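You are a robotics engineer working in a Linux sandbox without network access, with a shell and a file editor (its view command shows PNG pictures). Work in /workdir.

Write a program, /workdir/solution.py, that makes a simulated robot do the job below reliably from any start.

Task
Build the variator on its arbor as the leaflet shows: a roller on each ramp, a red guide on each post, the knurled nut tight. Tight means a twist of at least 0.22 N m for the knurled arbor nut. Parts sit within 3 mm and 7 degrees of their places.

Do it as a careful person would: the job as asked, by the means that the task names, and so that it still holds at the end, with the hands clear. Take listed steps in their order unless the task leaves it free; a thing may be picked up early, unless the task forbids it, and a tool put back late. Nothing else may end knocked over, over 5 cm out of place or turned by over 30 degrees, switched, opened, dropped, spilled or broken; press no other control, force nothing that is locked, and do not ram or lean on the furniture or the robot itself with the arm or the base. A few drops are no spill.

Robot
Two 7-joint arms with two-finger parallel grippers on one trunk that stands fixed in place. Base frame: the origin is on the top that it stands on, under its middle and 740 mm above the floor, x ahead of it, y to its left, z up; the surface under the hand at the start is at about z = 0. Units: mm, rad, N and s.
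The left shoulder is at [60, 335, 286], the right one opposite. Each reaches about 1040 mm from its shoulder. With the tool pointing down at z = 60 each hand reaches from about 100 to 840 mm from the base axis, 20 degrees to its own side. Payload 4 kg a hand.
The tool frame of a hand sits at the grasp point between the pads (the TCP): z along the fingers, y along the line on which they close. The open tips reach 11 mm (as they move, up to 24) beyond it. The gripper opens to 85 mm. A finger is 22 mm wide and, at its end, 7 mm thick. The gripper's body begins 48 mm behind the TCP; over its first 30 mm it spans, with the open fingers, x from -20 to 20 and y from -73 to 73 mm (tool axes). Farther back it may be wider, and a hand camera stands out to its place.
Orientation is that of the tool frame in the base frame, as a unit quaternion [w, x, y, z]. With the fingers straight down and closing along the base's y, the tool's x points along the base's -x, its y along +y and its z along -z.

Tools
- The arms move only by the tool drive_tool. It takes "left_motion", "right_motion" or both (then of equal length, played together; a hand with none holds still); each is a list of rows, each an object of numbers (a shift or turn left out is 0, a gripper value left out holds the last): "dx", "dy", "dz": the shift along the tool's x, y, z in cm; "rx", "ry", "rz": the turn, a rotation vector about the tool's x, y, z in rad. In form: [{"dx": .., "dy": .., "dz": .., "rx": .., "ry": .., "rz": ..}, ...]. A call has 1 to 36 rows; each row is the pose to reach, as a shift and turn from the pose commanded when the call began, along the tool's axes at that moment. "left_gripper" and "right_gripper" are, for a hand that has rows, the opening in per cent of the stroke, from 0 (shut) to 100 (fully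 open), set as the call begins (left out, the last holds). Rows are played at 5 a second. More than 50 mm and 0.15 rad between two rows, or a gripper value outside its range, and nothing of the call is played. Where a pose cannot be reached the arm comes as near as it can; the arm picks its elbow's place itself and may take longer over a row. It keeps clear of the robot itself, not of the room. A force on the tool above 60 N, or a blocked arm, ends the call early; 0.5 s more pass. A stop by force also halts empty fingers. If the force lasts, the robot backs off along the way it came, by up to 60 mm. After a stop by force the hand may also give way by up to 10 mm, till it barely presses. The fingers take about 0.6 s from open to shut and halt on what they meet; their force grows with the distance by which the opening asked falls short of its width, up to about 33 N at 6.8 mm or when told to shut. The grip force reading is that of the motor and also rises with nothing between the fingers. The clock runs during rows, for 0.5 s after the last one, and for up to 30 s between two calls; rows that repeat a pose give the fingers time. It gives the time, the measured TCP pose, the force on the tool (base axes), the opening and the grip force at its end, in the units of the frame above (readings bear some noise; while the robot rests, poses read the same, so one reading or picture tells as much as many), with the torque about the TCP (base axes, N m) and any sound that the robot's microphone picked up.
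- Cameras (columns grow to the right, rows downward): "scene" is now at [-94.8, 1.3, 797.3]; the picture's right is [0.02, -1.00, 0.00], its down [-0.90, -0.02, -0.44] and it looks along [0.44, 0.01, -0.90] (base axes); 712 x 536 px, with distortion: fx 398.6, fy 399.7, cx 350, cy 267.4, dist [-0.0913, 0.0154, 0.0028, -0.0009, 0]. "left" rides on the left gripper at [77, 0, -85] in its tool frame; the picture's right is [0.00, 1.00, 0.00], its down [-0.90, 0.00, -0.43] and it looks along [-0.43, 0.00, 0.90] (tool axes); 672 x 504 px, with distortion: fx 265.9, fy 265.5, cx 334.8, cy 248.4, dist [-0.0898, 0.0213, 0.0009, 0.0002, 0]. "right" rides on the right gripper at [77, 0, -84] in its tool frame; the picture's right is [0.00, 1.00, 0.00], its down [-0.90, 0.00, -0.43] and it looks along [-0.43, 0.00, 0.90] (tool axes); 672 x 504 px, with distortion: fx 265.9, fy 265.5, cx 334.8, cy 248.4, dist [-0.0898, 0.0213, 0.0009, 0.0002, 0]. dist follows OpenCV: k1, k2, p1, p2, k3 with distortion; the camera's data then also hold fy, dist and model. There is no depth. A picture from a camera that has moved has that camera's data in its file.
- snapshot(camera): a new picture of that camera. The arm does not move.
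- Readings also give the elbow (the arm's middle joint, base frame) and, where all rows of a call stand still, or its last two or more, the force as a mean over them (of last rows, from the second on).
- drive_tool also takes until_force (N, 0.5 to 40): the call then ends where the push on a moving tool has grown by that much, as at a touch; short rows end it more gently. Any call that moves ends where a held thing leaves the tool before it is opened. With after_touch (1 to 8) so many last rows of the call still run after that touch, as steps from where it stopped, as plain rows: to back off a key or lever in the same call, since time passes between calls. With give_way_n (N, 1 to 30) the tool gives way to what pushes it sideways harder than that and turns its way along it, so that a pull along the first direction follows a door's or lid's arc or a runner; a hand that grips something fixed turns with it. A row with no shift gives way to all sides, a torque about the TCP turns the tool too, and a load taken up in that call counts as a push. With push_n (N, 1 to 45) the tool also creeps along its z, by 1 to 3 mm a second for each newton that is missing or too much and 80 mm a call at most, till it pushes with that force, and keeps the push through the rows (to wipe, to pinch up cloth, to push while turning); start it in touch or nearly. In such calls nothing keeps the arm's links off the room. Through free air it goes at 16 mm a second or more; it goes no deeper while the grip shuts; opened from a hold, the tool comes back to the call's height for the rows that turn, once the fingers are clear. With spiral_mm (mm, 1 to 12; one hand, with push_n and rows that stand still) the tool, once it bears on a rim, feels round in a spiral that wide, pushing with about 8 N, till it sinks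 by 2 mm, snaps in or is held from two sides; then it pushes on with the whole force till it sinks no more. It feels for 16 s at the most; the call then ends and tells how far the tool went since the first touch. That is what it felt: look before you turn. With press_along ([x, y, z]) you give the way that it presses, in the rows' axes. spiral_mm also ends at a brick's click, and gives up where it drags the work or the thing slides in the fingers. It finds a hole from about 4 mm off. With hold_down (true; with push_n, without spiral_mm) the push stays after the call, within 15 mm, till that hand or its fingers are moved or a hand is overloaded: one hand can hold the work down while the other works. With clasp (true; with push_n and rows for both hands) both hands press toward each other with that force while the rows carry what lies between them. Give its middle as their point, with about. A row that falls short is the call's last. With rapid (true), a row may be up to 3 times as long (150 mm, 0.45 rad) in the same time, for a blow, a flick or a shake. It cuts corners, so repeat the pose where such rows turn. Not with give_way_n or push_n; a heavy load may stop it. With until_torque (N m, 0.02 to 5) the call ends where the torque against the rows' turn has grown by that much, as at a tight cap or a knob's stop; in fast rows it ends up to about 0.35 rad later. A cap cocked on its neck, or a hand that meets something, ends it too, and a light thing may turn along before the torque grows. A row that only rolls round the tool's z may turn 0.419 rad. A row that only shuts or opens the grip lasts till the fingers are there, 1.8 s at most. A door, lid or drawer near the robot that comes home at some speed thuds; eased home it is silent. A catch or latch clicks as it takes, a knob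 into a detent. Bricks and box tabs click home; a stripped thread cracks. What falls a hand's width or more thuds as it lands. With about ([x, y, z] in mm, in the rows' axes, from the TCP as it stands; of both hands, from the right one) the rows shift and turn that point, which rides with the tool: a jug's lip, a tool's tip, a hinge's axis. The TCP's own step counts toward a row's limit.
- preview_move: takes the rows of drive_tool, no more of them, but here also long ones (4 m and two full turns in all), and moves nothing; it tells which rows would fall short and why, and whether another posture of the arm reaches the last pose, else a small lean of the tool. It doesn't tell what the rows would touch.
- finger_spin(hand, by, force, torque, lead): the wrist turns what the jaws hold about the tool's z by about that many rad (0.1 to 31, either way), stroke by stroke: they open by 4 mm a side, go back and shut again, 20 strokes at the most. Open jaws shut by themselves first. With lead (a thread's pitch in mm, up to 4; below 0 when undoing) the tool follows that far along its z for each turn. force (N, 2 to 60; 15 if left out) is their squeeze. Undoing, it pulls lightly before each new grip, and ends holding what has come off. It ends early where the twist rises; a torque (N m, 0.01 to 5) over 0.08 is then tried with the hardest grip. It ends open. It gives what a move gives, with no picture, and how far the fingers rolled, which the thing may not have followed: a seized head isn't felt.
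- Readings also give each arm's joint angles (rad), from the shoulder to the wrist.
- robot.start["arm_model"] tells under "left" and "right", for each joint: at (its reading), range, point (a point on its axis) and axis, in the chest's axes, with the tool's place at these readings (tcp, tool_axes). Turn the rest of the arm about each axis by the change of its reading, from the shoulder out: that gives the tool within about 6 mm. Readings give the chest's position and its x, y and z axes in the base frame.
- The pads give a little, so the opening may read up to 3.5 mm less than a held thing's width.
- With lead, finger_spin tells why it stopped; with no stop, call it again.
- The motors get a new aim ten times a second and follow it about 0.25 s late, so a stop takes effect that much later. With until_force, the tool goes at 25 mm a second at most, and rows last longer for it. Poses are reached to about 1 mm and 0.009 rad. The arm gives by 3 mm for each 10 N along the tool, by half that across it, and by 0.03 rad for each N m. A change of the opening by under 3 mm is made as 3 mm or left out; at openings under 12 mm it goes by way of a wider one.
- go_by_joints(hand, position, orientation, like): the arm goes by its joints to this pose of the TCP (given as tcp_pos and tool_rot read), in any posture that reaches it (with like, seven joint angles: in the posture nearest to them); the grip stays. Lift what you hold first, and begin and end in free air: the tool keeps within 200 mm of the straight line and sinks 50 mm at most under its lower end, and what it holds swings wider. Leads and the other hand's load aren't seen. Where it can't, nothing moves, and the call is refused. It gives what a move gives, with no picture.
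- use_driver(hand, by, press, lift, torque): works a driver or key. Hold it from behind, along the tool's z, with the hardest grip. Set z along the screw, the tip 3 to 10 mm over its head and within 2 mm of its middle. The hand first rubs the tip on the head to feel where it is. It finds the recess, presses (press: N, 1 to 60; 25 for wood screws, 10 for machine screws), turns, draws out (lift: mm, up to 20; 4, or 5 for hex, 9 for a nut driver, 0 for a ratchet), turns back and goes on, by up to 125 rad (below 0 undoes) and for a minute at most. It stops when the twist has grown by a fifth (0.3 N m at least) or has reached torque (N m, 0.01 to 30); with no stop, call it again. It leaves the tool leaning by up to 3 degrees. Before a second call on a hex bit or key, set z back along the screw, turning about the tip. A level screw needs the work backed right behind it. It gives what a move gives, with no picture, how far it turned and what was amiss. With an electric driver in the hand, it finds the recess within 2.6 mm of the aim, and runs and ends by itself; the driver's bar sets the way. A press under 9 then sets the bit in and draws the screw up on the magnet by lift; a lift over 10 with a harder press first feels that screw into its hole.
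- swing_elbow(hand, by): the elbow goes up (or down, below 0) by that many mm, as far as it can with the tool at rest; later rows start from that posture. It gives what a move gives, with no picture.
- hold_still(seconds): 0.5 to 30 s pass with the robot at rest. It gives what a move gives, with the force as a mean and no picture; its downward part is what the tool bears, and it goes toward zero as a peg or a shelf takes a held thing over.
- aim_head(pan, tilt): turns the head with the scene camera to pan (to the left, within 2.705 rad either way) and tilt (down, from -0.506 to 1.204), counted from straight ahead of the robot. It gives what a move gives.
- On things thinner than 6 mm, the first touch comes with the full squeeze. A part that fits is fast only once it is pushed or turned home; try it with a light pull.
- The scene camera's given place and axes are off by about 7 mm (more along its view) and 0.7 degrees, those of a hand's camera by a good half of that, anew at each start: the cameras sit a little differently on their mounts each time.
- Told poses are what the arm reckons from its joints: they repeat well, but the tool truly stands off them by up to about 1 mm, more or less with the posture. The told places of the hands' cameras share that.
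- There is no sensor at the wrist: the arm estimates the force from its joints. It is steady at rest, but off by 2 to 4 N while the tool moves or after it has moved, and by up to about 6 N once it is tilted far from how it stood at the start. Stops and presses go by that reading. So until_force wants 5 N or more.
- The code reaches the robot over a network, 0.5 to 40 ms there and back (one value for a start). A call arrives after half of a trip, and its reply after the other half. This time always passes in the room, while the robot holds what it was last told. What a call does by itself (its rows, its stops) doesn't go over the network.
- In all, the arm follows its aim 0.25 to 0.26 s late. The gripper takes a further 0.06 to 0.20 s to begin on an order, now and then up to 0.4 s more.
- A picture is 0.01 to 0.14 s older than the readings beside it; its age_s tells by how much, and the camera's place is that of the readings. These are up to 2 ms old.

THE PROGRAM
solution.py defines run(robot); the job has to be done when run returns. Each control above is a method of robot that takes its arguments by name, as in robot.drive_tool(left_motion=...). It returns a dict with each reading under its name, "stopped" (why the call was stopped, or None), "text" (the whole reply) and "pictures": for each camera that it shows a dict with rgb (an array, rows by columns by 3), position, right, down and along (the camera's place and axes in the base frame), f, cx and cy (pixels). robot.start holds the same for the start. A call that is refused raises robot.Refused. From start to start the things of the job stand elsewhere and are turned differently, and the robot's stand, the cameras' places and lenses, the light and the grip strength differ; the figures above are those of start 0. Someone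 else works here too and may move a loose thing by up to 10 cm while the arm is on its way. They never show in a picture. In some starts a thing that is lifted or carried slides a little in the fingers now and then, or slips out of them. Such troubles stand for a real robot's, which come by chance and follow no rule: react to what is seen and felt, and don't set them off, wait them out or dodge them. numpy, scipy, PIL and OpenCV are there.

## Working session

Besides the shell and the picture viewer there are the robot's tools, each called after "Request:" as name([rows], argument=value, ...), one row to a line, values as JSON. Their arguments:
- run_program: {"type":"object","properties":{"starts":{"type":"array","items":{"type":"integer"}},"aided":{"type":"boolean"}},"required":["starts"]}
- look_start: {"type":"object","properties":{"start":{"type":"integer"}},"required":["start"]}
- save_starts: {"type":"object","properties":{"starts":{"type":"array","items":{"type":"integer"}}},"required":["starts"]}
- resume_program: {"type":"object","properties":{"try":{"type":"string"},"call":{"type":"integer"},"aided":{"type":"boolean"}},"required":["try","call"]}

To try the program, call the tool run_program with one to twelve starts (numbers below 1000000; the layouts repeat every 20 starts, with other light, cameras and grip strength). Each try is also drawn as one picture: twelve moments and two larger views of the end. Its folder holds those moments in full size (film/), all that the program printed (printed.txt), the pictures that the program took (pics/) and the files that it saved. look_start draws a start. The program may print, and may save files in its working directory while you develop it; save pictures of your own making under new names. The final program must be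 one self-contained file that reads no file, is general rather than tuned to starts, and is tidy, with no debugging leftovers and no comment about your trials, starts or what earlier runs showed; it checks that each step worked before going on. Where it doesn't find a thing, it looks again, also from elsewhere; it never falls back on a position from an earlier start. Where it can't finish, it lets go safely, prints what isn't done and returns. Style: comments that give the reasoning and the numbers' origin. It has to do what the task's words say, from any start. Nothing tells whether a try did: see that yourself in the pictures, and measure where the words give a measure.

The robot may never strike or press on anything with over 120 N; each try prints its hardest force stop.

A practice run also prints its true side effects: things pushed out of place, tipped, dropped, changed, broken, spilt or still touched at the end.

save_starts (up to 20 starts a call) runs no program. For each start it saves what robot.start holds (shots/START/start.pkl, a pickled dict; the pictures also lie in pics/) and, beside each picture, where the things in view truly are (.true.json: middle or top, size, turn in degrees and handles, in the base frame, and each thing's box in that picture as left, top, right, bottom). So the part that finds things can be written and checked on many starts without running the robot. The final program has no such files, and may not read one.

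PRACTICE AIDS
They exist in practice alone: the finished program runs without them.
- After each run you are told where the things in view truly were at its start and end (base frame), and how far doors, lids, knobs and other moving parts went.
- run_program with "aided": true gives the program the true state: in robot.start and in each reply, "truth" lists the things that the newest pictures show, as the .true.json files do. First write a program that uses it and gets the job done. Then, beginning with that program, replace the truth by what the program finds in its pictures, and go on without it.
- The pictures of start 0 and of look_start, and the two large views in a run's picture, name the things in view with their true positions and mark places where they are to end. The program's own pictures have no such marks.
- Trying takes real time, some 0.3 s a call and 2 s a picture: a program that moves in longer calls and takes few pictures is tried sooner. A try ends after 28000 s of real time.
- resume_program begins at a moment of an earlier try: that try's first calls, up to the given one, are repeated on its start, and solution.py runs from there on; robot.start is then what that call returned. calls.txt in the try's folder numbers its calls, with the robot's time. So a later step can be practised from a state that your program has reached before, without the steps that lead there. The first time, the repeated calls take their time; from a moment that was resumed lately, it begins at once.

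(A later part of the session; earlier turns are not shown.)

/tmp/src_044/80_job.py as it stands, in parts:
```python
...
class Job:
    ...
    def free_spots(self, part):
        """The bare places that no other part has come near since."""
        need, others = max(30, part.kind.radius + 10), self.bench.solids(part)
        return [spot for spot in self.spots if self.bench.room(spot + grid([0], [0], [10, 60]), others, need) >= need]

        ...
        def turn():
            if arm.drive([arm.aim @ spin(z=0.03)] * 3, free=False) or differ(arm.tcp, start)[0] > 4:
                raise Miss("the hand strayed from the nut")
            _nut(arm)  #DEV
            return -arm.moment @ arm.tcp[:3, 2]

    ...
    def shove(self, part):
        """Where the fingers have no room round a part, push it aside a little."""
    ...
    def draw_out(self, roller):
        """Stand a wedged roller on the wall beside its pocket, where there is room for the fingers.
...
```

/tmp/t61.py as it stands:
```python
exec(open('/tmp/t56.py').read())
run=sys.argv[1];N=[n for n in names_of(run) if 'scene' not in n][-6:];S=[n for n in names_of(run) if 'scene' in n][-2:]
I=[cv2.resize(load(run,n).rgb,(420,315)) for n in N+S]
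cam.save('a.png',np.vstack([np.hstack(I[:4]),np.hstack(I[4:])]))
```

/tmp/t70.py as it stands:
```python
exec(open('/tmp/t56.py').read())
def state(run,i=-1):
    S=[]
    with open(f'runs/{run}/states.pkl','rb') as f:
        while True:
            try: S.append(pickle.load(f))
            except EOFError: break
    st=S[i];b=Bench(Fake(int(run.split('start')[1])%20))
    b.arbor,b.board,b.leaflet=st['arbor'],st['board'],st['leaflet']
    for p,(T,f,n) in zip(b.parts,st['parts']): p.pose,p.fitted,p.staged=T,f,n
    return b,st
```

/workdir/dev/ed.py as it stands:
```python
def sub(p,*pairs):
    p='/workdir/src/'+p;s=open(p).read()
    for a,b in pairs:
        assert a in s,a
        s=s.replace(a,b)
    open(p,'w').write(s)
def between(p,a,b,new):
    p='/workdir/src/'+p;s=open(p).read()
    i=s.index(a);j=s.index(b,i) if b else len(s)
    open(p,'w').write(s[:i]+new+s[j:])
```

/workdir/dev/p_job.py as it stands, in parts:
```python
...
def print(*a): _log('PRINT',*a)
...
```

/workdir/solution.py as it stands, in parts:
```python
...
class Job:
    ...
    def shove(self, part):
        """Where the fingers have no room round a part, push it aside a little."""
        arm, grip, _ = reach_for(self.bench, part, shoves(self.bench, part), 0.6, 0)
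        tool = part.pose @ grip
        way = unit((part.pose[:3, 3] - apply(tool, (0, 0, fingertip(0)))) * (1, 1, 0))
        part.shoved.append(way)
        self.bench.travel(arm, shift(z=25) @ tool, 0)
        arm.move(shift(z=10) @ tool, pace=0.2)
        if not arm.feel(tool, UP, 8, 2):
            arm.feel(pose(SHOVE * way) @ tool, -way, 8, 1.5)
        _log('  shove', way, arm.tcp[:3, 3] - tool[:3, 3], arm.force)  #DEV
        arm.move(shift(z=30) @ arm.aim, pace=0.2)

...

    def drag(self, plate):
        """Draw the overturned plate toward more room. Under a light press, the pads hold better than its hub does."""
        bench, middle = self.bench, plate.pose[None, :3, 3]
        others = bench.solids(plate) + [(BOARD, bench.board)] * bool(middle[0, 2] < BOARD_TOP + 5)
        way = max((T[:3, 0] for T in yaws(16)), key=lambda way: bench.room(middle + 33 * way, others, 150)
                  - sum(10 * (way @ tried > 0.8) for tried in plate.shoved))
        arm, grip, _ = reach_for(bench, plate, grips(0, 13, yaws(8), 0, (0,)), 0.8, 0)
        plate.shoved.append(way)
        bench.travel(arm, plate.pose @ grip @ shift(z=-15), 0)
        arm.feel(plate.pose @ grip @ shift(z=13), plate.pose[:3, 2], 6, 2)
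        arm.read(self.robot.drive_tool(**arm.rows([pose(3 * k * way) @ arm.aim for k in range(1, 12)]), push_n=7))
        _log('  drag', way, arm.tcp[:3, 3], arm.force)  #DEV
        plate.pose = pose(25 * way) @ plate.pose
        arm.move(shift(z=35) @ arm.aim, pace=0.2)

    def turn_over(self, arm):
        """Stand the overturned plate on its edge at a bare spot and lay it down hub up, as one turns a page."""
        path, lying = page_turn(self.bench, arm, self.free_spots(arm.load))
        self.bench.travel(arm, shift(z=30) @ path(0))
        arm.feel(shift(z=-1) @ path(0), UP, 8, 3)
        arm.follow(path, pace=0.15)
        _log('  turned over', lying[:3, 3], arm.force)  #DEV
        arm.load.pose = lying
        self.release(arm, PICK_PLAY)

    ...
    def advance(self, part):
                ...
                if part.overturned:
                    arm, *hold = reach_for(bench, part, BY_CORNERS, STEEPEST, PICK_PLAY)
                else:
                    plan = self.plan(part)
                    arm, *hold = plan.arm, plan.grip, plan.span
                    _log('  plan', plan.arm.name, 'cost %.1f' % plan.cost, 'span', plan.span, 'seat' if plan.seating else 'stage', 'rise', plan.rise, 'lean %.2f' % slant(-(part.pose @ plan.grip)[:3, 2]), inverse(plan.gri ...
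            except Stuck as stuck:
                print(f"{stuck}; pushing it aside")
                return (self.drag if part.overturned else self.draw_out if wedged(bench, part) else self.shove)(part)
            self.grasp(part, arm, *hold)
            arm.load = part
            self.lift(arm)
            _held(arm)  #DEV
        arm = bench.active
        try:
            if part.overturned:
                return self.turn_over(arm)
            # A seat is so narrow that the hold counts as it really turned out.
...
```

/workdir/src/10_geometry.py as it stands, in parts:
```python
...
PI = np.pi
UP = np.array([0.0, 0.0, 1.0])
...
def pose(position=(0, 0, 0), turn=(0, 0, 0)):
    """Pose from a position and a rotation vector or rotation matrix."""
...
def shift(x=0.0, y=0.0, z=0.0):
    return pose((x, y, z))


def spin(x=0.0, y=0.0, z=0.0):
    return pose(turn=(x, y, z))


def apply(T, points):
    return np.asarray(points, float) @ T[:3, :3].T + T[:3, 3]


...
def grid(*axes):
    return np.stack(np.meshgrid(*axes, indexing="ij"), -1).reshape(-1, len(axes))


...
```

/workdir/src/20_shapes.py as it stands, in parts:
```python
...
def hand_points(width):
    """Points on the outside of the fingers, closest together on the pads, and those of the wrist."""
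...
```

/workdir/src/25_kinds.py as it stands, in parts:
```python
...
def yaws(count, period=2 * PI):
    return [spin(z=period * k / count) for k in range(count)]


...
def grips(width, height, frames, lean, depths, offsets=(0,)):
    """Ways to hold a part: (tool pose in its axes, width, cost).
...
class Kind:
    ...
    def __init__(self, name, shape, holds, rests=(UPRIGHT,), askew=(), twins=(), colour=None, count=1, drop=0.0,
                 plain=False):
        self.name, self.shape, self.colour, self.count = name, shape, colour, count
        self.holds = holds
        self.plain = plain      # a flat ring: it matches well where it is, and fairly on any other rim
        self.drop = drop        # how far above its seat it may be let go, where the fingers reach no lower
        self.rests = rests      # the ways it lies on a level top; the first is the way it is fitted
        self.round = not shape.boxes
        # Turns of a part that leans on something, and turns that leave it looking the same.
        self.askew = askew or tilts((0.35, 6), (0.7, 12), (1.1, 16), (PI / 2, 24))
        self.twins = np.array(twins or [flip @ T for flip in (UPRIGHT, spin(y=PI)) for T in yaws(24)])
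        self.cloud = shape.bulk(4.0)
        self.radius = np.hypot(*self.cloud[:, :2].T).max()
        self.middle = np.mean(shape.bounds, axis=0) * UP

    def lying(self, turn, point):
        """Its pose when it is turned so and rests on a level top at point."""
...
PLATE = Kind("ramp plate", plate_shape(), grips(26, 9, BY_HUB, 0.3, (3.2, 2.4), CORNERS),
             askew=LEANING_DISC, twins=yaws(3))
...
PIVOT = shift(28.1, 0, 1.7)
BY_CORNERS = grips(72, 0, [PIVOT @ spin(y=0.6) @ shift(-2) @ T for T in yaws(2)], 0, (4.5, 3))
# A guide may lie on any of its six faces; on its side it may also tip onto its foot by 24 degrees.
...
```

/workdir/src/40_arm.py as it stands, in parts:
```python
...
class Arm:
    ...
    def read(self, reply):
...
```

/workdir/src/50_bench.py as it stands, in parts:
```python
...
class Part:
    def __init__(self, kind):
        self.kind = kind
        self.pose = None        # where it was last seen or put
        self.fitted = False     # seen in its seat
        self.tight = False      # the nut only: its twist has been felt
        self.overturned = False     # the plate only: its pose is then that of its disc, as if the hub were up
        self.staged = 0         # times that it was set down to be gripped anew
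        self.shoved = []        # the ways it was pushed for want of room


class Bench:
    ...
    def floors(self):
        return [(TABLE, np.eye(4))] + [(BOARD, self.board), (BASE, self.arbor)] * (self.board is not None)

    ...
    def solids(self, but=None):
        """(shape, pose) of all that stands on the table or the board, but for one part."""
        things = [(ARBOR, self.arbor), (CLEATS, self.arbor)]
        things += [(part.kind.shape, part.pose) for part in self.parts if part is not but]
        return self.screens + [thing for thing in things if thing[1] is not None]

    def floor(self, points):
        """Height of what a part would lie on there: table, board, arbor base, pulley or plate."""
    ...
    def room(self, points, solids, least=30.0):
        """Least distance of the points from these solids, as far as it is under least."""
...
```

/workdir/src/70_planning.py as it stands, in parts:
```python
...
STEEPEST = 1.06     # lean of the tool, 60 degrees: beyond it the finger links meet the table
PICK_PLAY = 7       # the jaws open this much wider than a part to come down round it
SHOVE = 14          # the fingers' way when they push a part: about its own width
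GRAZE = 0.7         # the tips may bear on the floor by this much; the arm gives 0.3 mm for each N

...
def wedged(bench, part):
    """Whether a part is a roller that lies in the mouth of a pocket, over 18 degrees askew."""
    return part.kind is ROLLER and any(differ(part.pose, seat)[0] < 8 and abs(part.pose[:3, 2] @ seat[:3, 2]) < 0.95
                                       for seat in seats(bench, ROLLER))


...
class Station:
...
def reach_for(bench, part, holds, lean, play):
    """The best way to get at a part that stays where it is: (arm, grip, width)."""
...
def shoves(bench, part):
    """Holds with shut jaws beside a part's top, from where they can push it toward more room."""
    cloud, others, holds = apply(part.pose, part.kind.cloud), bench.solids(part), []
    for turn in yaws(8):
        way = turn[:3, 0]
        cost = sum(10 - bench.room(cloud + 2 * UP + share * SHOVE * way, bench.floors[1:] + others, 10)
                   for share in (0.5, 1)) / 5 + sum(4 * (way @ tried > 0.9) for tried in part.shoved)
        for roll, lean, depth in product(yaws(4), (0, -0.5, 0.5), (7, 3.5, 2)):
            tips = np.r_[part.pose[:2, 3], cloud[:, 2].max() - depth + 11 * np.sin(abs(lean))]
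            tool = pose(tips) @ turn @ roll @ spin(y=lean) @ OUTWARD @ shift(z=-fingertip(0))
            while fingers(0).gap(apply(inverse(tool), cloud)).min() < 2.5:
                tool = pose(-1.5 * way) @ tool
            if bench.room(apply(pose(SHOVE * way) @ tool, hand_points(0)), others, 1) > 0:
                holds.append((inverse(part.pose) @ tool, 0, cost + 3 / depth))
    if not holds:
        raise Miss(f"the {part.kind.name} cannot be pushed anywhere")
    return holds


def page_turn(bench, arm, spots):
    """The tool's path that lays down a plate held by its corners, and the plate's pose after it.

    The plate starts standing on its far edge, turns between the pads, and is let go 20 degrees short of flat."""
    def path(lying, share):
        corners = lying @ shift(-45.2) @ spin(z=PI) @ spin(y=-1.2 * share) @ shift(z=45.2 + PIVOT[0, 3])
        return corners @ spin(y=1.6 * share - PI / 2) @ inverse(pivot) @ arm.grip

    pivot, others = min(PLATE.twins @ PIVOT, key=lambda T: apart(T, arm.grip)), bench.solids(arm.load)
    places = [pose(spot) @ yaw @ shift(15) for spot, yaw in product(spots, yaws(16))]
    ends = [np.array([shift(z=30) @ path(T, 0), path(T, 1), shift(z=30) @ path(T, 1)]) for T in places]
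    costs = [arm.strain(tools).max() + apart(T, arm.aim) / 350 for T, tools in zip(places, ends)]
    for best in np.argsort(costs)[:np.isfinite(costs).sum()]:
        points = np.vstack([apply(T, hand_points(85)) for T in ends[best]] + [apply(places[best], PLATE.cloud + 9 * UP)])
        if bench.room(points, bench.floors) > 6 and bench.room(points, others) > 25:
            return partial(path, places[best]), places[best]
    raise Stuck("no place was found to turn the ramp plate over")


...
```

View /workdir/pics/a.png

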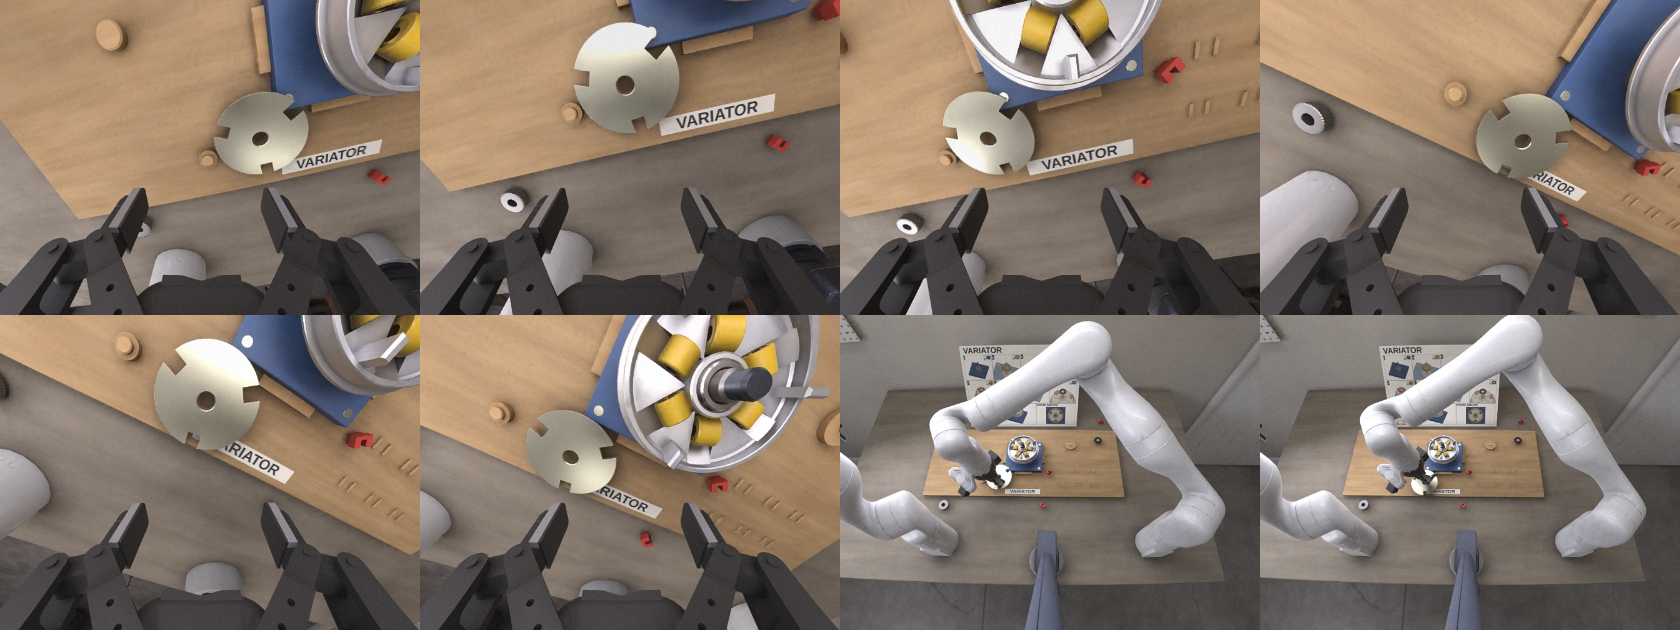

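```bash
cd /workdir; cat > /tmp/t72.py <<'E'
exec(open('/tmp/t70.py').read())
b,st=state('055_start210')
p=b.parts[9];p.overturned=True
rng=np.random.default_rng(0);P=[]
while len(P)<60:
    xy=b.arbor[:2,3]+rng.uniform(-170,170,2);a=rng.uniform(0,2*PI);t=rng.choice([0,0.12,0.17])
    z=b.floor(np.array([[*xy,0]]))[0]
    if z>13: continue
    T=pose((*xy,z+8.3+11*t),pose(turn=t*np.array([np.cos(a),np.sin(a),0]))[:3,:3]@spin(z=rng.uniform(0,7))[:3,:3])
    c=apply(T,PLATE.cloud)
    if b.room(c,b.solids(p)+b.floors)>-0.5: P.append(T)
sets={'now':BY_CORNERS,
 'deep':grips(72,0,[PIVOT@spin(y=0.6)@shift(-2)@T for T in yaws(2)],0,(4.5,3,1.5)),
 'tips':grips(72,0,[PIVOT@spin(y=0.6)@shift(-2)@T for T in yaws(2)],0.3,(4.5,3)),
 'off':grips(72,0,[PIVOT@spin(y=0.6)@T for T in yaws(2)],0,(4.5,3),(2,-2,6,-6)),
 'both':grips(72,0,[PIVOT@spin(y=0.6)@T for T in yaws(2)],0.3,(4.5,3),(2,-2,6,-6)),
}
job=type('J',(),{})();job.bench=b;job.spots=st['spots']
for k,H in sets.items():
    r=''
    for T in P:
        p.pose=T
        try:
            arm,g,w=reach_for(b,p,H,STEEPEST,PICK_PLAY);arm.load,arm.grip,arm.span=p,g,w
            try: page_turn(b,arm,Job.free_spots(job,p));r+='.'
            except Stuck: r+='T'
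            arm.load=None
        except Stuck: r+='X'
    print(k.ljust(5),r,r.count('.'))
print(np.array(sorted(st['spots'],key=lambda s:np.hypot(s[0]-280,s[1]-167))[:8]))
E
time python /tmp/t72.py
```

```text
now   X..XX.....X....X........XX...X..XXX...XX.XX.XX...X....XX..XX 38
deep  ....X.....X....X........XX......XXX....X.X..XX...X....XX..XX 43
tips  ..........X.....................XX.....................X..X. 55
off   ....X.....X.............X.......XXX....X.X..XX...X.....X..X. 47
both  ..........X.....................X......................X..X. 56
[[162.   126.     0.  ]
 [273.85 318.12  12.  ]
 [117.   207.     0.  ]
 [135.   261.     0.  ]
 [108.   144.     0.  ]
 [108.    63.     0.  ]
 [319.1  371.91  12.  ]
 [256.15 381.21  12.  ]]
real	1m2.545s
user	1m1.831s
sys	0m0.110s
```

```bash
cd /workdir; python - <<'E'
exec(open('dev/ed.py').read())
between('80_job.py','    def drag(self, plate):','    def turn_over(self, arm):','')
sub('80_job.py',
('''                return (self.drag if part.overturned else self.draw_out if wedged(bench, part) else self.shove)(part)
''','''                return self.draw_out(part) if wedged(bench, part) else self.shove(part)
'''),
('pose(SHOVE * way) @ tool, -way','pose(part.kind.shove * way) @ tool, -way'))
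sub('70_planning.py',
('''SHOVE = 14          # the fingers' way when they push a part: about its own width
''',''),
('''        way = turn[:3, 0]
        cost = sum(10 - bench.room(cloud + 2 * UP + share * SHOVE * way, bench.floors[1:] + others, 10)
''','''        way, push = turn[:3, 0], part.kind.shove * turn[:3, 0]
        top = cloud[cloud @ way < (cloud @ way).min() + 20, 2].max()        # of a wide part, only the near rim counts
        cost = sum(10 - bench.room(cloud + 2 * UP + share * push, bench.floors[1:] + others, 10)
'''),
('cloud[:, 2].max() - depth','top - depth'),
('pose(SHOVE * way) @ tool','pose(push) @ tool'),
('''    ends = [np.array([shift(z=30) @ path(T, 0), path(T, 1), shift(z=30) @ path(T, 1)]) for T in places]
''','''    ends = [np.array([shift(z=rise) @ path(T, share) for rise, share in grid([0, 30], [0, 1])]) for T in places]
'''),
('''        points = np.vstack([apply(T, hand_points(85)) for T in ends[best]] + [apply(places[best], PLATE.cloud + 9 * UP)])
''','''        hand = [apply(T, hand_points(85)) for T in ends[best]]
        points = np.vstack(hand + [apply(places[best], PLATE.cloud + 9 * UP)])
'''))
sub('25_kinds.py',
('for T in yaws(2)], 0, (4.5, 3))','for T in yaws(2)], 0.3, (4.5, 3))'),
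('''        self.middle = np.mean(shape.bounds, axis=0) * UP
''','''        self.middle = np.mean(shape.bounds, axis=0) * UP
        self.shove = max(14, 0.7 * self.radius)     # how far it is pushed if the fingers lack room round it
'''))
sub('50_bench.py',
('''        self.pose = None        # where it was last seen or put
        self.fitted = False     # seen in its seat
        self.tight = False      # the nut only: its twist has been felt
        self.overturned = False     # the plate only: its pose is then that of its disc, as if the hub were up
        self.staged = 0         # times that it was set down to be gripped anew
        self.shoved = []        # the ways it was pushed for want of room
''','''        self.pose = None            # where it was last seen or put
        self.fitted = False         # seen in its seat
        self.tight = False          # the nut only: its twist has been felt
        self.overturned = False     # the plate only: its pose is then that of its disc, as if the hub were up
        self.staged = 0             # times that it was set down to be gripped anew
        self.shoved = []            # the ways it was pushed for want of room
'''))
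E
grep -n "def turn_over" -B4 src/80_job.py; grep -n SHOVE src/*.py; TAIL=p_redrop python resume.py 055_start210 9 "st=S[-1]"
```

```text
344-                break
345-        roller.pose = pulley.pose @ on_wall
346-        arm.move(shift(z=35) @ arm.aim, pace=0.2)
347-
348:    def turn_over(self, arm):
2375 lines
checkpoint at call 256
```

Request:
resume_program(try="055_start210", call=840, aided=true)

```text
start 210: the program ran to its end; ended at 2127 s after 569 calls; force stops 0; side effects: none; picture: runs/057_start210/film.png
truly, at the start (base frame, mm): brass spacer middle [265.0, 230.0, 23.0], turned -90.0 degrees; drive boss middle [214.0, 210.0, 29.0], turned 36.0 degrees; variator pulley middle [395.0, 280.0, 33.0], turned -90.0 degrees; roller weight middle [255.0, -40.0, 21.0], turned -90.0 degrees; roller weight middle [255.0, -95.0, 21.0], turned -90.0 degrees; roller weight middle [255.0, -150.0, 21.0], turned -90.0 degrees; roller weight middle [310.0, -40.0, 21.0], turned -90.0 degrees; roller weight middle [310.0, -95.0, 21.0], turned -90.0 degrees; roller weight middle [310.0, -150.0, 21.0], turned -90.0 degrees; ramp plate middle [415.0, -80.0, 26.0], turned -90.0 degrees; slide guide middle [181.0, 14.0, 9.0], turned -38.0 degrees; slide guide middle [299.0, 0.0, 21.0], turned -143.0 degrees; slide guide middle [537.0, -217.0, 6.0], turned 31.0 degrees; arbor washer middle [435.0, -185.0, 22.0], turned -90.0 degrees; knurled arbor nut middle [179.0, 351.0, 8.0], turned 13.0 degrees; variator leaflet middle [609.0, 95.0, 133.0], turned -90.0 degrees
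truly, at the end (base frame, mm): variator pulley middle [362.0, 85.0, 78.0], turned -22.0 degrees; ramp plate middle [363.0, 84.0, 96.0], turned -140.0 degrees; slide guide middle [181.0, 14.0, 9.0], turned -38.0 degrees; slide guide middle [502.0, -22.0, 8.0], turned -36.0 degrees; slide guide middle [537.0, -217.0, 6.0], turned 31.0 degrees; arbor washer middle [436.0, -192.0, 22.0], turned -90.0 degrees; knurled arbor nut middle [179.0, 351.0, 8.0], turned 13.0 degrees
calls 568 real 1927 s cpu 693 s
```

```bash
cd /workdir; grep -v "turn \|pulley \[\| re 0" runs/057_start210/log.txt | cut -c1-180 | head -90
```

```text
[19 1200s] PRINT The ramp plate is not where it was; looking round there.
[37 1260s] PRINT Looking for the ramp plate all over the bench.
[78 1352s]   hub -0.03 hole 0.76
[78 1352s] FOUND ramp plate [281.09 166.23  21.89] tilt 10 yaw 4.9 m 0.60 true-est [ 0.65  1.11 -7.68] tilt 170 yaw 94.0
[78 1352s] PRINT no way was found to get at the ramp plate; pushing it aside
[83 1376s]    stop: drive_tool stopped in row 14 (left hand): the force on the tool changed by as much as was asked; the commanded pose now lies on the row's line, as far along as 
[83 1376s]   shove [ 0.  1. -0.] [ 0.81 12.67  0.84] [-0.8 -3.3  0.2]
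[94 1383s]   hub -0.01 hole 0.80
[94 1383s] FOUND ramp plate [281.22 168.58  21.71] tilt 9 yaw 4.2 m 0.57 true-est [ 0.46  0.79 -7.51] tilt 170 yaw 93.0
[94 1383s] PRINT no way was found to get at the ramp plate; pushing it aside
[99 1412s]   shove [-1. -0. -0.] [-32.02   0.82  -0.27] [ 0.8  0.2 -0.6]
[110 1418s]   hub -0.00 hole 0.83
[110 1418s] FOUND ramp plate [261.91 167.62  20.  ] tilt 0 yaw 3.7 m 0.58 true-est [-0.91  1.38 -7.88] tilt 180 yaw 94.0
[114 1428s]   hover [-0.96  0.02  0.  ] score 0.64
[117 1432s]   grip [-0.44 -0.45  1.  ] width 71.6 72 [ 0.1 -2.2  4.2]
[118 1434s]      held true-est [-0.22  0.95  7.51] tilt 177 yaw 94.0 est tilt 0
[123 1446s]    stop: drive_tool stopped in row 7 (left hand): the held thing left the tool; the commanded pose is now the measured one
[123 1446s] PRINT the ramp plate has slipped out of the fingers
[134 1453s] PRINT The ramp plate is not where it was; looking round there.
[152 1472s]   hub 0.70 hole 0.33
[152 1472s] FOUND ramp plate [ 286.87 -368.01    0.  ] tilt 0 yaw 31.1 m 0.77 true-est [0.13 1.01 0.12] tilt 0 yaw -179.0
[152 1472s]   plan left cost 2.3 span 26 seat rise 0.0 lean 0.26 [-10.33   0.    30.2 ]
[156 1475s]   hover [0.02 0.4  0.  ] score 0.75
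[159 1479s]   grip [ 0.12  0.39 -0.35] width 25.2 26 [-1.  -0.2  1.7]
[160 1482s]      held true-est [-0.92  0.52  0.15] tilt 0 yaw -179.0 est tilt 0
[163 1484s]   load 0.75 [ 0.05  0.18 -0.41] [ 0.07 -0.59 -0.58] w 25.2
[163 1484s]      held true-est [-1.14  1.37 -0.23] tilt 1 yaw 128.0 est tilt 0
[163 1484s]   put stage [ 171. -171.   -0.] rise 0.0 lean 0.27
[165 1487s]   pause [-0.77 -1.26  8.79]
[166 1489s]    stop: drive_tool stopped in row 5 (left hand): the force on the tool changed by as much as was asked; the commanded pose now lies on the row's line, as far along as 
[166 1489s]   down True [ 0.43 -0.66  6.99] [ 0.5 -0.3  0.1]
[166 1489s] PRINT something is in the way where the ramp plate was to be set down
[168 1491s] PRINT no way was found to move the ramp plate; setting it down
[185 1510s]   hub 0.61 hole 0.29
[185 1510s] FOUND ramp plate [115.74 -89.62   0.  ] tilt 0 yaw 23.3 m 0.81 true-est [0.26 1.62 0.12] tilt 0 yaw 173.0
[185 1510s]   plan left cost 0.6 span 26 seat rise 0.0 lean 0.00 [ 0.   -0.   30.51]
[189 1519s]   hover [ 0.09 -0.12  0.  ] score 0.67
[192 1523s]   grip [-0.33 -0.56  0.29] width 25.2 26 [ 0.5 -0.3  1.4]
[193 1525s]      held true-est [-1.71 -0.95 -0.13] tilt 0 yaw 173.0 est tilt 0
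[195 1528s] DROP ramp plate share 0.78 [-21.45 -30.18 152.1 ]
[198 1532s] CHECKPOINT 9 missing [] cpu 273
[217 1551s] PRINT The ramp plate is not where it was; looking round there.
[235 1582s]   hub 0.69 hole 0.54
[235 1582s] FOUND ramp plate [270.62 -46.28  14.  ] tilt 0 yaw 93.8 m 0.83 true-est [-0.62  1.28  1.13] tilt 0 yaw 124.0
[235 1582s]   plan left cost 0.1 span 26 seat rise 0.0 lean 0.00 [-0.   -0.   30.51]
[239 1586s]   hover [-0.31 -0.05  0.  ] score 0.73
[242 1591s]   grip [ 0.1   0.43 -0.71] width 26.0 26 [-0.8 -0.5  2.5]
[243 1593s]      held true-est [-1.93 -0.07 -1.13] tilt 0 yaw 124.0 est tilt 0
[245 1595s] DROP ramp plate share 0.74 [-11.51 -23.01 156.2 ]
[248 1598s] CHECKPOINT 9 missing [] cpu 308
[267 1618s] PRINT The ramp plate is not where it was; looking round there.
[303 1721s] PRINT Looking for the ramp plate all over the bench.
[356 1804s]   hub 0.62 hole 0.05
[356 1804s] FOUND ramp plate [321.15   7.8   27.36] tilt 20 yaw 1.6 m 0.69 true-est [-0.22 -0.01  0.12] tilt 20 yaw 153.0
[356 1804s]   plan left cost 1.5 span 26 seat rise 0.0 lean 0.35 [ 0.    0.   30.51]
[363 1824s]   hover [-0.41 -1.06  0.  ] score 0.76
[366 1829s]   grip [-0.65  0.47 -0.32] width 26.0 26 [-3.3 -1.   2.1]
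[367 1831s]      held true-est [-0.55  0.88  0.01] tilt 8 yaw 154.0 est tilt 20
[367 1831s] PRINT no clear way for the left arm
[368 1836s]    stop: drive_tool stopped in row 7 (left hand): the held thing left the tool; the commanded pose is now the measured one
[371 1838s] PRINT the ramp plate has slipped out of the fingers
[391 1860s] PRINT The ramp plate is not where it was; looking round there.
[409 1893s]   hub 0.65 hole 0.17
[409 1893s] FOUND ramp plate [319.61   8.05  24.12] tilt 16 yaw 15.3 m 0.65 true-est [-0.62  0.57  1.24] tilt 16 yaw 166.0
[409 1893s]   plan left cost 0.7 span 26 seat rise 0.0 lean 0.28 [ 0.   -0.   30.51]
[413 1900s]   hover [-0.81 -0.28  0.  ] score 0.70
[416 1904s]   grip [-0.18 -0.16  0.16] width 25.2 26 [-1.   0.2  1.4]
[417 1906s]      held true-est [-1.4   0.58 -0.71] tilt 16 yaw 167.0 est tilt 16
[417 1906s] PRINT no clear way for the left arm
[422 1916s]      alt 0.40 [3.97 0.05 4.35] [-0.2  50.76  0.44]
[422 1916s]      alt 0.32 [5.54 0.16 3.45] [-0.19 46.49  0.53]
[422 1916s]      alt 0.30 [4.38 0.1  1.89] [ 0.11 41.54 -0.  ]
[422 1916s]   load 0.09 [ 0.09  0.03 -0.01] [-0.02 -0.07  0.31] w 25.2
[422 1916s]      held true-est [ 1.29 -0.25  2.37] tilt 30 yaw -96.0 est tilt 0
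[422 1916s]   put stage [445.19 389.31  12.  ] rise 0.0 lean 0.00
[424 1919s] PRINT the ramp plate has slipped out of the fingers
[436 1927s]   hub 0.74 hole 0.45
[436 1927s] FOUND ramp plate [445.81 388.85  12.  ] tilt 0 yaw 108.7 m 0.69 true-est [-1.81  0.15  0.12] tilt 0 yaw -98.0
[436 1927s]   plan left cost 0.3 span 26 seat rise 0.0 lean 0.00 [-0.   -0.   30.51]
[440 1930s]   hover [ 0.16 -0.12  0.  ] score 0.74
[443 1934s]   grip [-0.18  0.17 -0.41] width 25.2 26 [-0.2  0.7  1.6]
[444 1937s]      held true-est [-1.94  0.53 -0.03] tilt 0 yaw -98.0 est tilt 0
[446 1942s] DROP ramp plate share 0.94 [  6.02  -0.48 130.4 ]
[449 1944s] CHECKPOINT 9 missing ['guide'] cpu 595
[468 1964s]   hub 0.36 hole 0.03
[468 1964s] FOUND ramp plate [373.43  87.34 113.32] tilt 43 yaw 120.5 m 0.32 true-est [-1.38  2.   -5.65] tilt 45 yaw 142.0
[468 1964s]   plan left cost 2.3 span 26 seat rise 0.0 lean 0.74 [ 0.    0.   30.51]
[472 1985s]   hover [1.09 1.67 0.  ] score 0.13
[472 1985s] PRINT the ramp plate is no longer seen where it was
[483 1992s]   hub 0.58 hole 0.34
```

```bash
cd /workdir; grep -v "turn \| re 0" runs/057_start210/log.txt | cut -c1-180 | tail -n 48; python /tmp/t61.py 057_start210; sed -n 1,150p src/60_finding.py
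```

```text
[436 1927s]   hub 0.74 hole 0.45
[436 1927s] FOUND ramp plate [445.81 388.85  12.  ] tilt 0 yaw 108.7 m 0.69 true-est [-1.81  0.15  0.12] tilt 0 yaw -98.0
[436 1927s]   plan left cost 0.3 span 26 seat rise 0.0 lean 0.00 [-0.   -0.   30.51]
[440 1930s]   hover [ 0.16 -0.12  0.  ] score 0.74
[443 1934s]   grip [-0.18  0.17 -0.41] width 25.2 26 [-0.2  0.7  1.6]
[444 1937s]      held true-est [-1.94  0.53 -0.03] tilt 0 yaw -98.0 est tilt 0
[446 1942s] DROP ramp plate share 0.94 [  6.02  -0.48 130.4 ]
[449 1944s] CHECKPOINT 9 missing ['guide'] cpu 595
[459 1950s]   pulley [0.45 0.72 0.  ] -2.0 -> -1.7 deg true-est [-0.18  1.44  1.  ] tilt 0 yaw -92.0
[468 1964s]   pulley [0.   0.11 0.  ] -1.7 -> -1.6 deg true-est [-0.18  1.34  1.  ] tilt 0 yaw -92.0
[468 1964s]   hub 0.36 hole 0.03
[468 1964s] FOUND ramp plate [373.43  87.34 113.32] tilt 43 yaw 120.5 m 0.32 true-est [-1.38  2.   -5.65] tilt 45 yaw 142.0
[468 1964s]   plan left cost 2.3 span 26 seat rise 0.0 lean 0.74 [ 0.    0.   30.51]
[472 1985s]   hover [1.09 1.67 0.  ] score 0.13
[472 1985s] PRINT the ramp plate is no longer seen where it was
[483 1992s]   pulley [0.48 0.48 0.  ] -1.6 -> -1.8 deg true-est [-0.66  0.86  1.  ] tilt 0 yaw -92.0
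[483 1992s]   hub 0.58 hole 0.34
[483 1992s] FOUND ramp plate [372.92  89.52 108.94] tilt 42 yaw 120.0 m 0.58 true-est [-1.09  0.12 -1.29] tilt 45 yaw 142.0
[483 1992s]   plan left cost 3.2 span 26 seat rise 0.0 lean 0.74 [-0.    0.   30.51]
[487 1997s]   hover [-0.74  0.15  0.  ] score 0.62
[490 2001s]   grip [-0.25 -0.46  0.38] width 25.2 26 [-0.7 -0.4  2.4]
[491 2003s]      held true-est [-0.13 -0.24  0.95] tilt 45 yaw 142.0 est tilt 42
[493 2005s] DROP ramp plate share 0.30 [ -4.09   4.59 144.1 ]
[496 2008s] CHECKPOINT 8 missing ['guide'] cpu 627
[506 2016s]   pulley [-0.57  0.25  0.  ] -8.1 -> -7.9 deg true-est [-1.14 -0.33  1.  ] tilt 2 yaw -20.0
[515 2031s]   pulley [-1.07 -0.13  0.  ] -50.8 -> -51.3 deg true-est [-0.51  0.99  1.  ] tilt 0 yaw -21.0
[515 2031s]   hub 0.32 hole 0.01
[515 2031s] FOUND ramp plate [360.07  72.79 109.85] tilt 43 yaw -46.2 m 0.39 true-est [-0.66  1.98 -2.13] tilt 45 yaw -155.0
[515 2031s]   plan left cost 2.6 span 26 seat rise 0.0 lean 0.75 [ 0.    0.   30.51]
[519 2050s]   hover [-1.05 -0.98  0.  ] score 0.42
[522 2054s]   grip [ 0.11 -2.14  3.02] width 0.0 26 [-1.6 -1.5  5.4]
[522 2054s] PRINT the jaws shut to 0 mm on the ramp plate
[534 2063s]   pulley [0.03 0.05 0.  ] -51.3 -> -51.1 deg true-est [-0.54  0.94  1.  ] tilt 0 yaw -21.0
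[534 2063s]   hub 0.47 hole 0.07
[534 2063s] FOUND ramp plate [364.81  73.39 108.44] tilt 42 yaw -50.3 m 0.37 true-est [-0.17  1.3  -0.8 ] tilt 45 yaw -148.0
[534 2063s]   plan left cost 2.4 span 26 seat rise 0.0 lean 0.73 [ 0.    0.   30.51]
[538 2074s]   hover [ 1.19 -0.69  0.  ] score 0.36
[541 2078s]   grip [-0.39  0.31 -0.22] width 25.7 26 [-2.3  0.6  1.7]
[542 2080s]      held true-est [-1.56 -0.37  1.41] tilt 45 yaw -148.0 est tilt 42
[544 2082s] DROP ramp plate share 0.30 [ -1.2   -1.45 143.14]
[547 2085s] CHECKPOINT 8 missing ['guide'] cpu 665
[557 2091s]   pulley [0.59 0.13 0.  ] -53.4 -> -52.4 deg true-est [-1.14  0.79  1.  ] tilt 0 yaw -22.0
[566 2105s]   pulley [0.05 0.04 0.  ] -52.4 -> -52.1 deg true-est [-1.19  0.75  1.  ] tilt 0 yaw -22.0
[566 2105s]   hub 0.63 hole 0.37
[566 2105s] FOUND ramp plate [364.03  83.64  91.17] tilt 0 yaw -169.4 m 0.67 true-est [-1.03  0.36 -1.05] tilt 0 yaw -140.0
[566 2105s]   seat off [ 0.91 -0.03  1.17] angle 2.7
[566 2105s] RESULT True drops left [1]
[568 2127s] PRINT Not fitted: roller, guide, guide, guide, washer, nut


# ---------------------------------------------------------------- finding parts

PEG = 8.0       # some parts are laid out on pegs this high
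SEEN = 0.27     # true parts match by 0.35 to 0.8, other things by under 0.2


def right_colour(kind, T, views, others):
    """Whether a part of this kind at this pose has its colour in the views, and no other."""
    core, values = apply(T, 0.6 * kind.cloud), [np.zeros((1, 2))]
    for view in views:
        pixels = view.project(core[view.sees(core, others)])[None]
        if pixels.size:
            values.append(np.stack([sample(view.colour(name), pixels)[0] for name in ("red", "yellow")], 1))
    red, yellow = np.vstack(values).mean(0)
    # The open pulley can pass for the plate on it, but for its rollers, which make a fifth of it yellow.
    if kind is PLATE and yellow > 0.1:
        return False
    # Bare brass mirrors its surroundings, so the spacer does not look yellow from every side.
    return (red > 0.4) == (kind is GUIDE) and (kind is SPACER or (yellow > 0.4) == (kind is ROLLER))


def hub_is_down(T, views):
    """Whether the plate's disc at this pose shows a bare hole and not its hub."""
    hub, hole = (match(shape, fit(shape, T, views, (0.3, 0.3, 0.5, 0, 0, 0), 2.0), views) for shape in (HUB, HOLE))
    _log('  hub %.2f hole %.2f' % (hub, hole))  #DEV
    return hole > 1.5 * hub         # with the hub up, the bore's lower edge still makes up to 0.8 of its match


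def in_plain_view(shape, T, views, others):
    """Whether the views take in enough of a thing's edges to tell if it is at this pose."""
    return sum(len(visible_edges(shape, T, view, others)[0]) for view in views) > 120


def identify(bench, part, poses, views, reach, rise):
    """The best pose of a part in the views, near one of poses: up to reach beside, rise above or below.

    Gives (match, pose)."""
    kind, others = part.kind, bench.solids(part)
    spot = poses[0][:3, 3]
    pixel = min(np.linalg.norm(view.eye - spot) / view.focal[0] for view in views)      # in mm
    step = max(2 * pixel, reach / 8)
    offsets = grid(steps(reach, step), steps(reach, step), steps(rise, 1.5 * step))
    around = spot + grid(*[steps(1, 0.5)] * 3) * (kind.radius + reach)
    blocking = [(shape, T) for shape, T in others if any(
        shape.hides(apply(inverse(T), around), apply(inverse(T), view.eye), 5).any() for view in views)]
    best = 0.0, None
    for _, T in search(kind.shape, poses, offsets, views, round(0.6 * step / pixel, 1), blocking)[:6]:
        T = search(kind.shape, [T], grid(*[steps(step, step / 2)] * 3), views, 0.8, blocking)[0][1]
        T = fit(kind.shape, T, views, (2, 2, 2, 0.1, 0.1, 0.1), 3.0, blocking)
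        score = match(kind.shape, T, views, blocking)
        # A part seldom leans, so it is taken to lie flat unless that fits clearly worse.
        up = min((T[:3, :3] @ rest[2, :3] for rest in kind.rests), key=slant)
        if kind.round and slant(T[:3, 2]) > 2.5:
            up = -T[:3, 2]
        elif kind.round and abs(T[2, 2]) < 0.3:
            up = unit(UP - T[:3, 2] * T[2, 2])
        if slant(up) < 0.3:
            flat = pose(T[:3, 3], pose(turn=unit(np.cross(up, UP)) * slant(up))[:3, :3] @ T[:3, :3])
            flat = fit(kind.shape, flat, views, (2, 2, 2, 0, 0, 0.1), 2.0, blocking)
            # What it lies on, the floor or a peg, gives its height better than the pictures do.
            gap = apply(flat, kind.cloud)[:, 2].min() - bench.floor(flat[None, :3, 3])[0]
            for rest in (0, PEG):
                if abs(gap - rest) < 1.8:
                    flat = fit(kind.shape, shift(z=rest - gap) @ flat, views, (2, 2, 0, 0, 0, 0.1), 2.0, blocking)
            flat_score = match(kind.shape, flat, views, blocking)
            if flat_score > (0.95 if slant(up) > 0.12 else 0.8) * score:
                score, T = max(score, flat_score) + 0.01, flat
        # It can neither sink into other things nor float higher than a peg. What shows under a seat
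        # is the part below: the pulley's rim and hub look much like the plate's.
        sunk = apart(T, bench.arbor) < 10 and T[2, 3] < STACK.get(kind, 0) - 3
        if (score > best[0] and not sunk and -2.5 < bench.room(apply(T, kind.cloud), bench.floors + others) < PEG + 2.5
                and right_colour(kind, T, views, blocking)):
            best = score, kind.tidy(T)
    return best


def propped(bench, part, views):
    """Where the views may show a disc that has fallen onto the stack and leans on it: (match, pose), best first."""
    def weight(T):
        # A disc that is all but hidden matches easily by chance, so the number of its edges counts too.
        shown = sum(len(visible_edges(kind.shape, T, view, stack)[0]) for view in views)
        return shown * match(kind.shape, T, views, stack) ** 2

    kind, others, found = part.kind, bench.solids(part), []
    offsets = grid(steps(20, 2.5), steps(20, 2.5), steps(12, 4))
    stack = [thing for thing in others if thing[0] in (ARBOR, PULLEY.shape)]
    for out, lean in grid([25, 70, 100], np.arange(0.1, 1.5, 0.14)):
        # The stack is about round, so the height at which the disc comes to bear is found on one side only.
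        T = shift(out + 8, 0, 170) @ spin(y=lean) @ pose(-kind.middle)
        while (gap := bench.room(apply(bench.arbor @ T, kind.cloud), bench.floors + others)) > 2:
            T = shift(z=-gap) @ T
        for side in yaws(int(16 + 30 * np.sin(lean))):
            S = search(kind.shape, [bench.arbor @ side @ shift(-8) @ T], offsets, views, 1.5, stack)[0][1]
            found.append(fit(kind.shape, S, views, (3, 3, 3, 0.1, 0.1, 0.1), 4.0))
    found = [identify(bench, part, [T @ yaw for yaw in yaws(12, 2 * PI / 3)], views, 5, 5)
             for T in sorted(found, key=weight)[-20:]]
    return sorted((result for result in found if result[0] > 0.6 * SEEN), key=lambda result: -weight(result[1]))


def seen_beside(bench, shape, T, view):
    """The level shift by which a view shows the arbor or the pulley off its known pose.

    Between arms and postures that is up to 3 mm, as far as from one rim to the next; hence the search."""
    others, near = [thing for thing in bench.solids() if thing[0] not in (shape, CLEATS)], steps(4.5, 0.75)
    close, searched = (fit(shape, S, [view], (1, 1, 0, 0, 0, 0.01), 3, others)
                       for S in (T, search(shape, [T], grid(near, near, [0]), [view], 0.8, others)[0][1]))
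    # The two edges of a bevel fit about equally well, so only a clear gain counts.
    gain = match(shape, searched, [view], others) - match(shape, close, [view], others)
    return pose(((searched if gain > 0.08 else close) - T)[:3, 3])


def common_turn(bench, parts, views):
    """The turn about the arbor that the views show these parts to have made, up to 60 degrees either way."""
    # Which edges show, and how they run, is worked out anew for each of five ranges.
    turns = steps(0.86, 0.43)[:, None] + steps(0.21, 0.01)
    about = np.array([[bench.arbor @ spin(z=turn) @ inverse(bench.arbor) for turn in row] for row in turns])
    votes, middle = np.zeros(turns.shape), turns.shape[1] // 2
    for (moves, tally), part, view in product(zip(about, votes), parts, views):
        others = [(other.kind.shape, moves[middle] @ other.pose) for other in parts if other is not part]
        others += [thing for thing in bench.solids() if all(thing[1] is not other.pose for other in parts)]
        points, _, normals = visible_edges(part.kind.shape, moves[middle] @ part.pose, view, others)
        pixels = view.project(np.array([apply(T, points) for T in moves @ inverse(moves[middle])]))
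        # Only edges that a turn carries across themselves have a say; the rims do not.
        telling = np.abs((unit(pixels[middle + 1] - pixels[middle]) * normals).sum(1)) > 0.5
        if telling.any():
            tally += agreement(view, pixels[:, telling], normals[telling], 0.8).sum(1)
    votes *= np.maximum(1 - np.abs(turns), 0.65)        # in doubt, the smaller turn
    common_turn.peaks = votes.max(1) / votes.max()  #DEV
    return about[np.unravel_index(votes.argmax(), votes.shape)]


def track_stack(bench, views, newcomer=None):
    """Measure the fitted pulley and plate anew: they turn freely, and take other parts along."""
    if not bench.of(PULLEY)[0].fitted:
        return
    stacked = [part for part in bench.parts if part.fitted or part is newcomer]
    riders = [part for part in stacked if part.kind in (PULLEY, ROLLER, PLATE, GUIDE)]
    # A post's edges alone can be mixed up with those of its notch, so all riders are first turned as one.
    moved = common_turn(bench, riders, views)
    _log('  turn %.1f' % np.degrees(heading(moved[:3, 0])))  #DEV
    for part in riders:
        part.pose = moved @ part.pose
    for kind, carried in ((PULLEY, (BOSS, PULLEY, ROLLER)), (PLATE, (PLATE, GUIDE))):
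        part = bench.of(kind)[0]
        if part.fitted:
            T = fit(kind.shape, part.pose, views, (0.5, 0.5, 0, 0, 0, 0.02), 2.5, bench.solids(part))
            _log('  ' + kind.name, T[:3, 3] - part.pose[:3, 3], '%.1f -> %.1f deg' % (np.degrees(heading(part.pose[:3, 0])), np.degrees(heading(T[:3, 0]))), _truth(kind, T))  #DEV
            moved = T @ inverse(part.pose)
```

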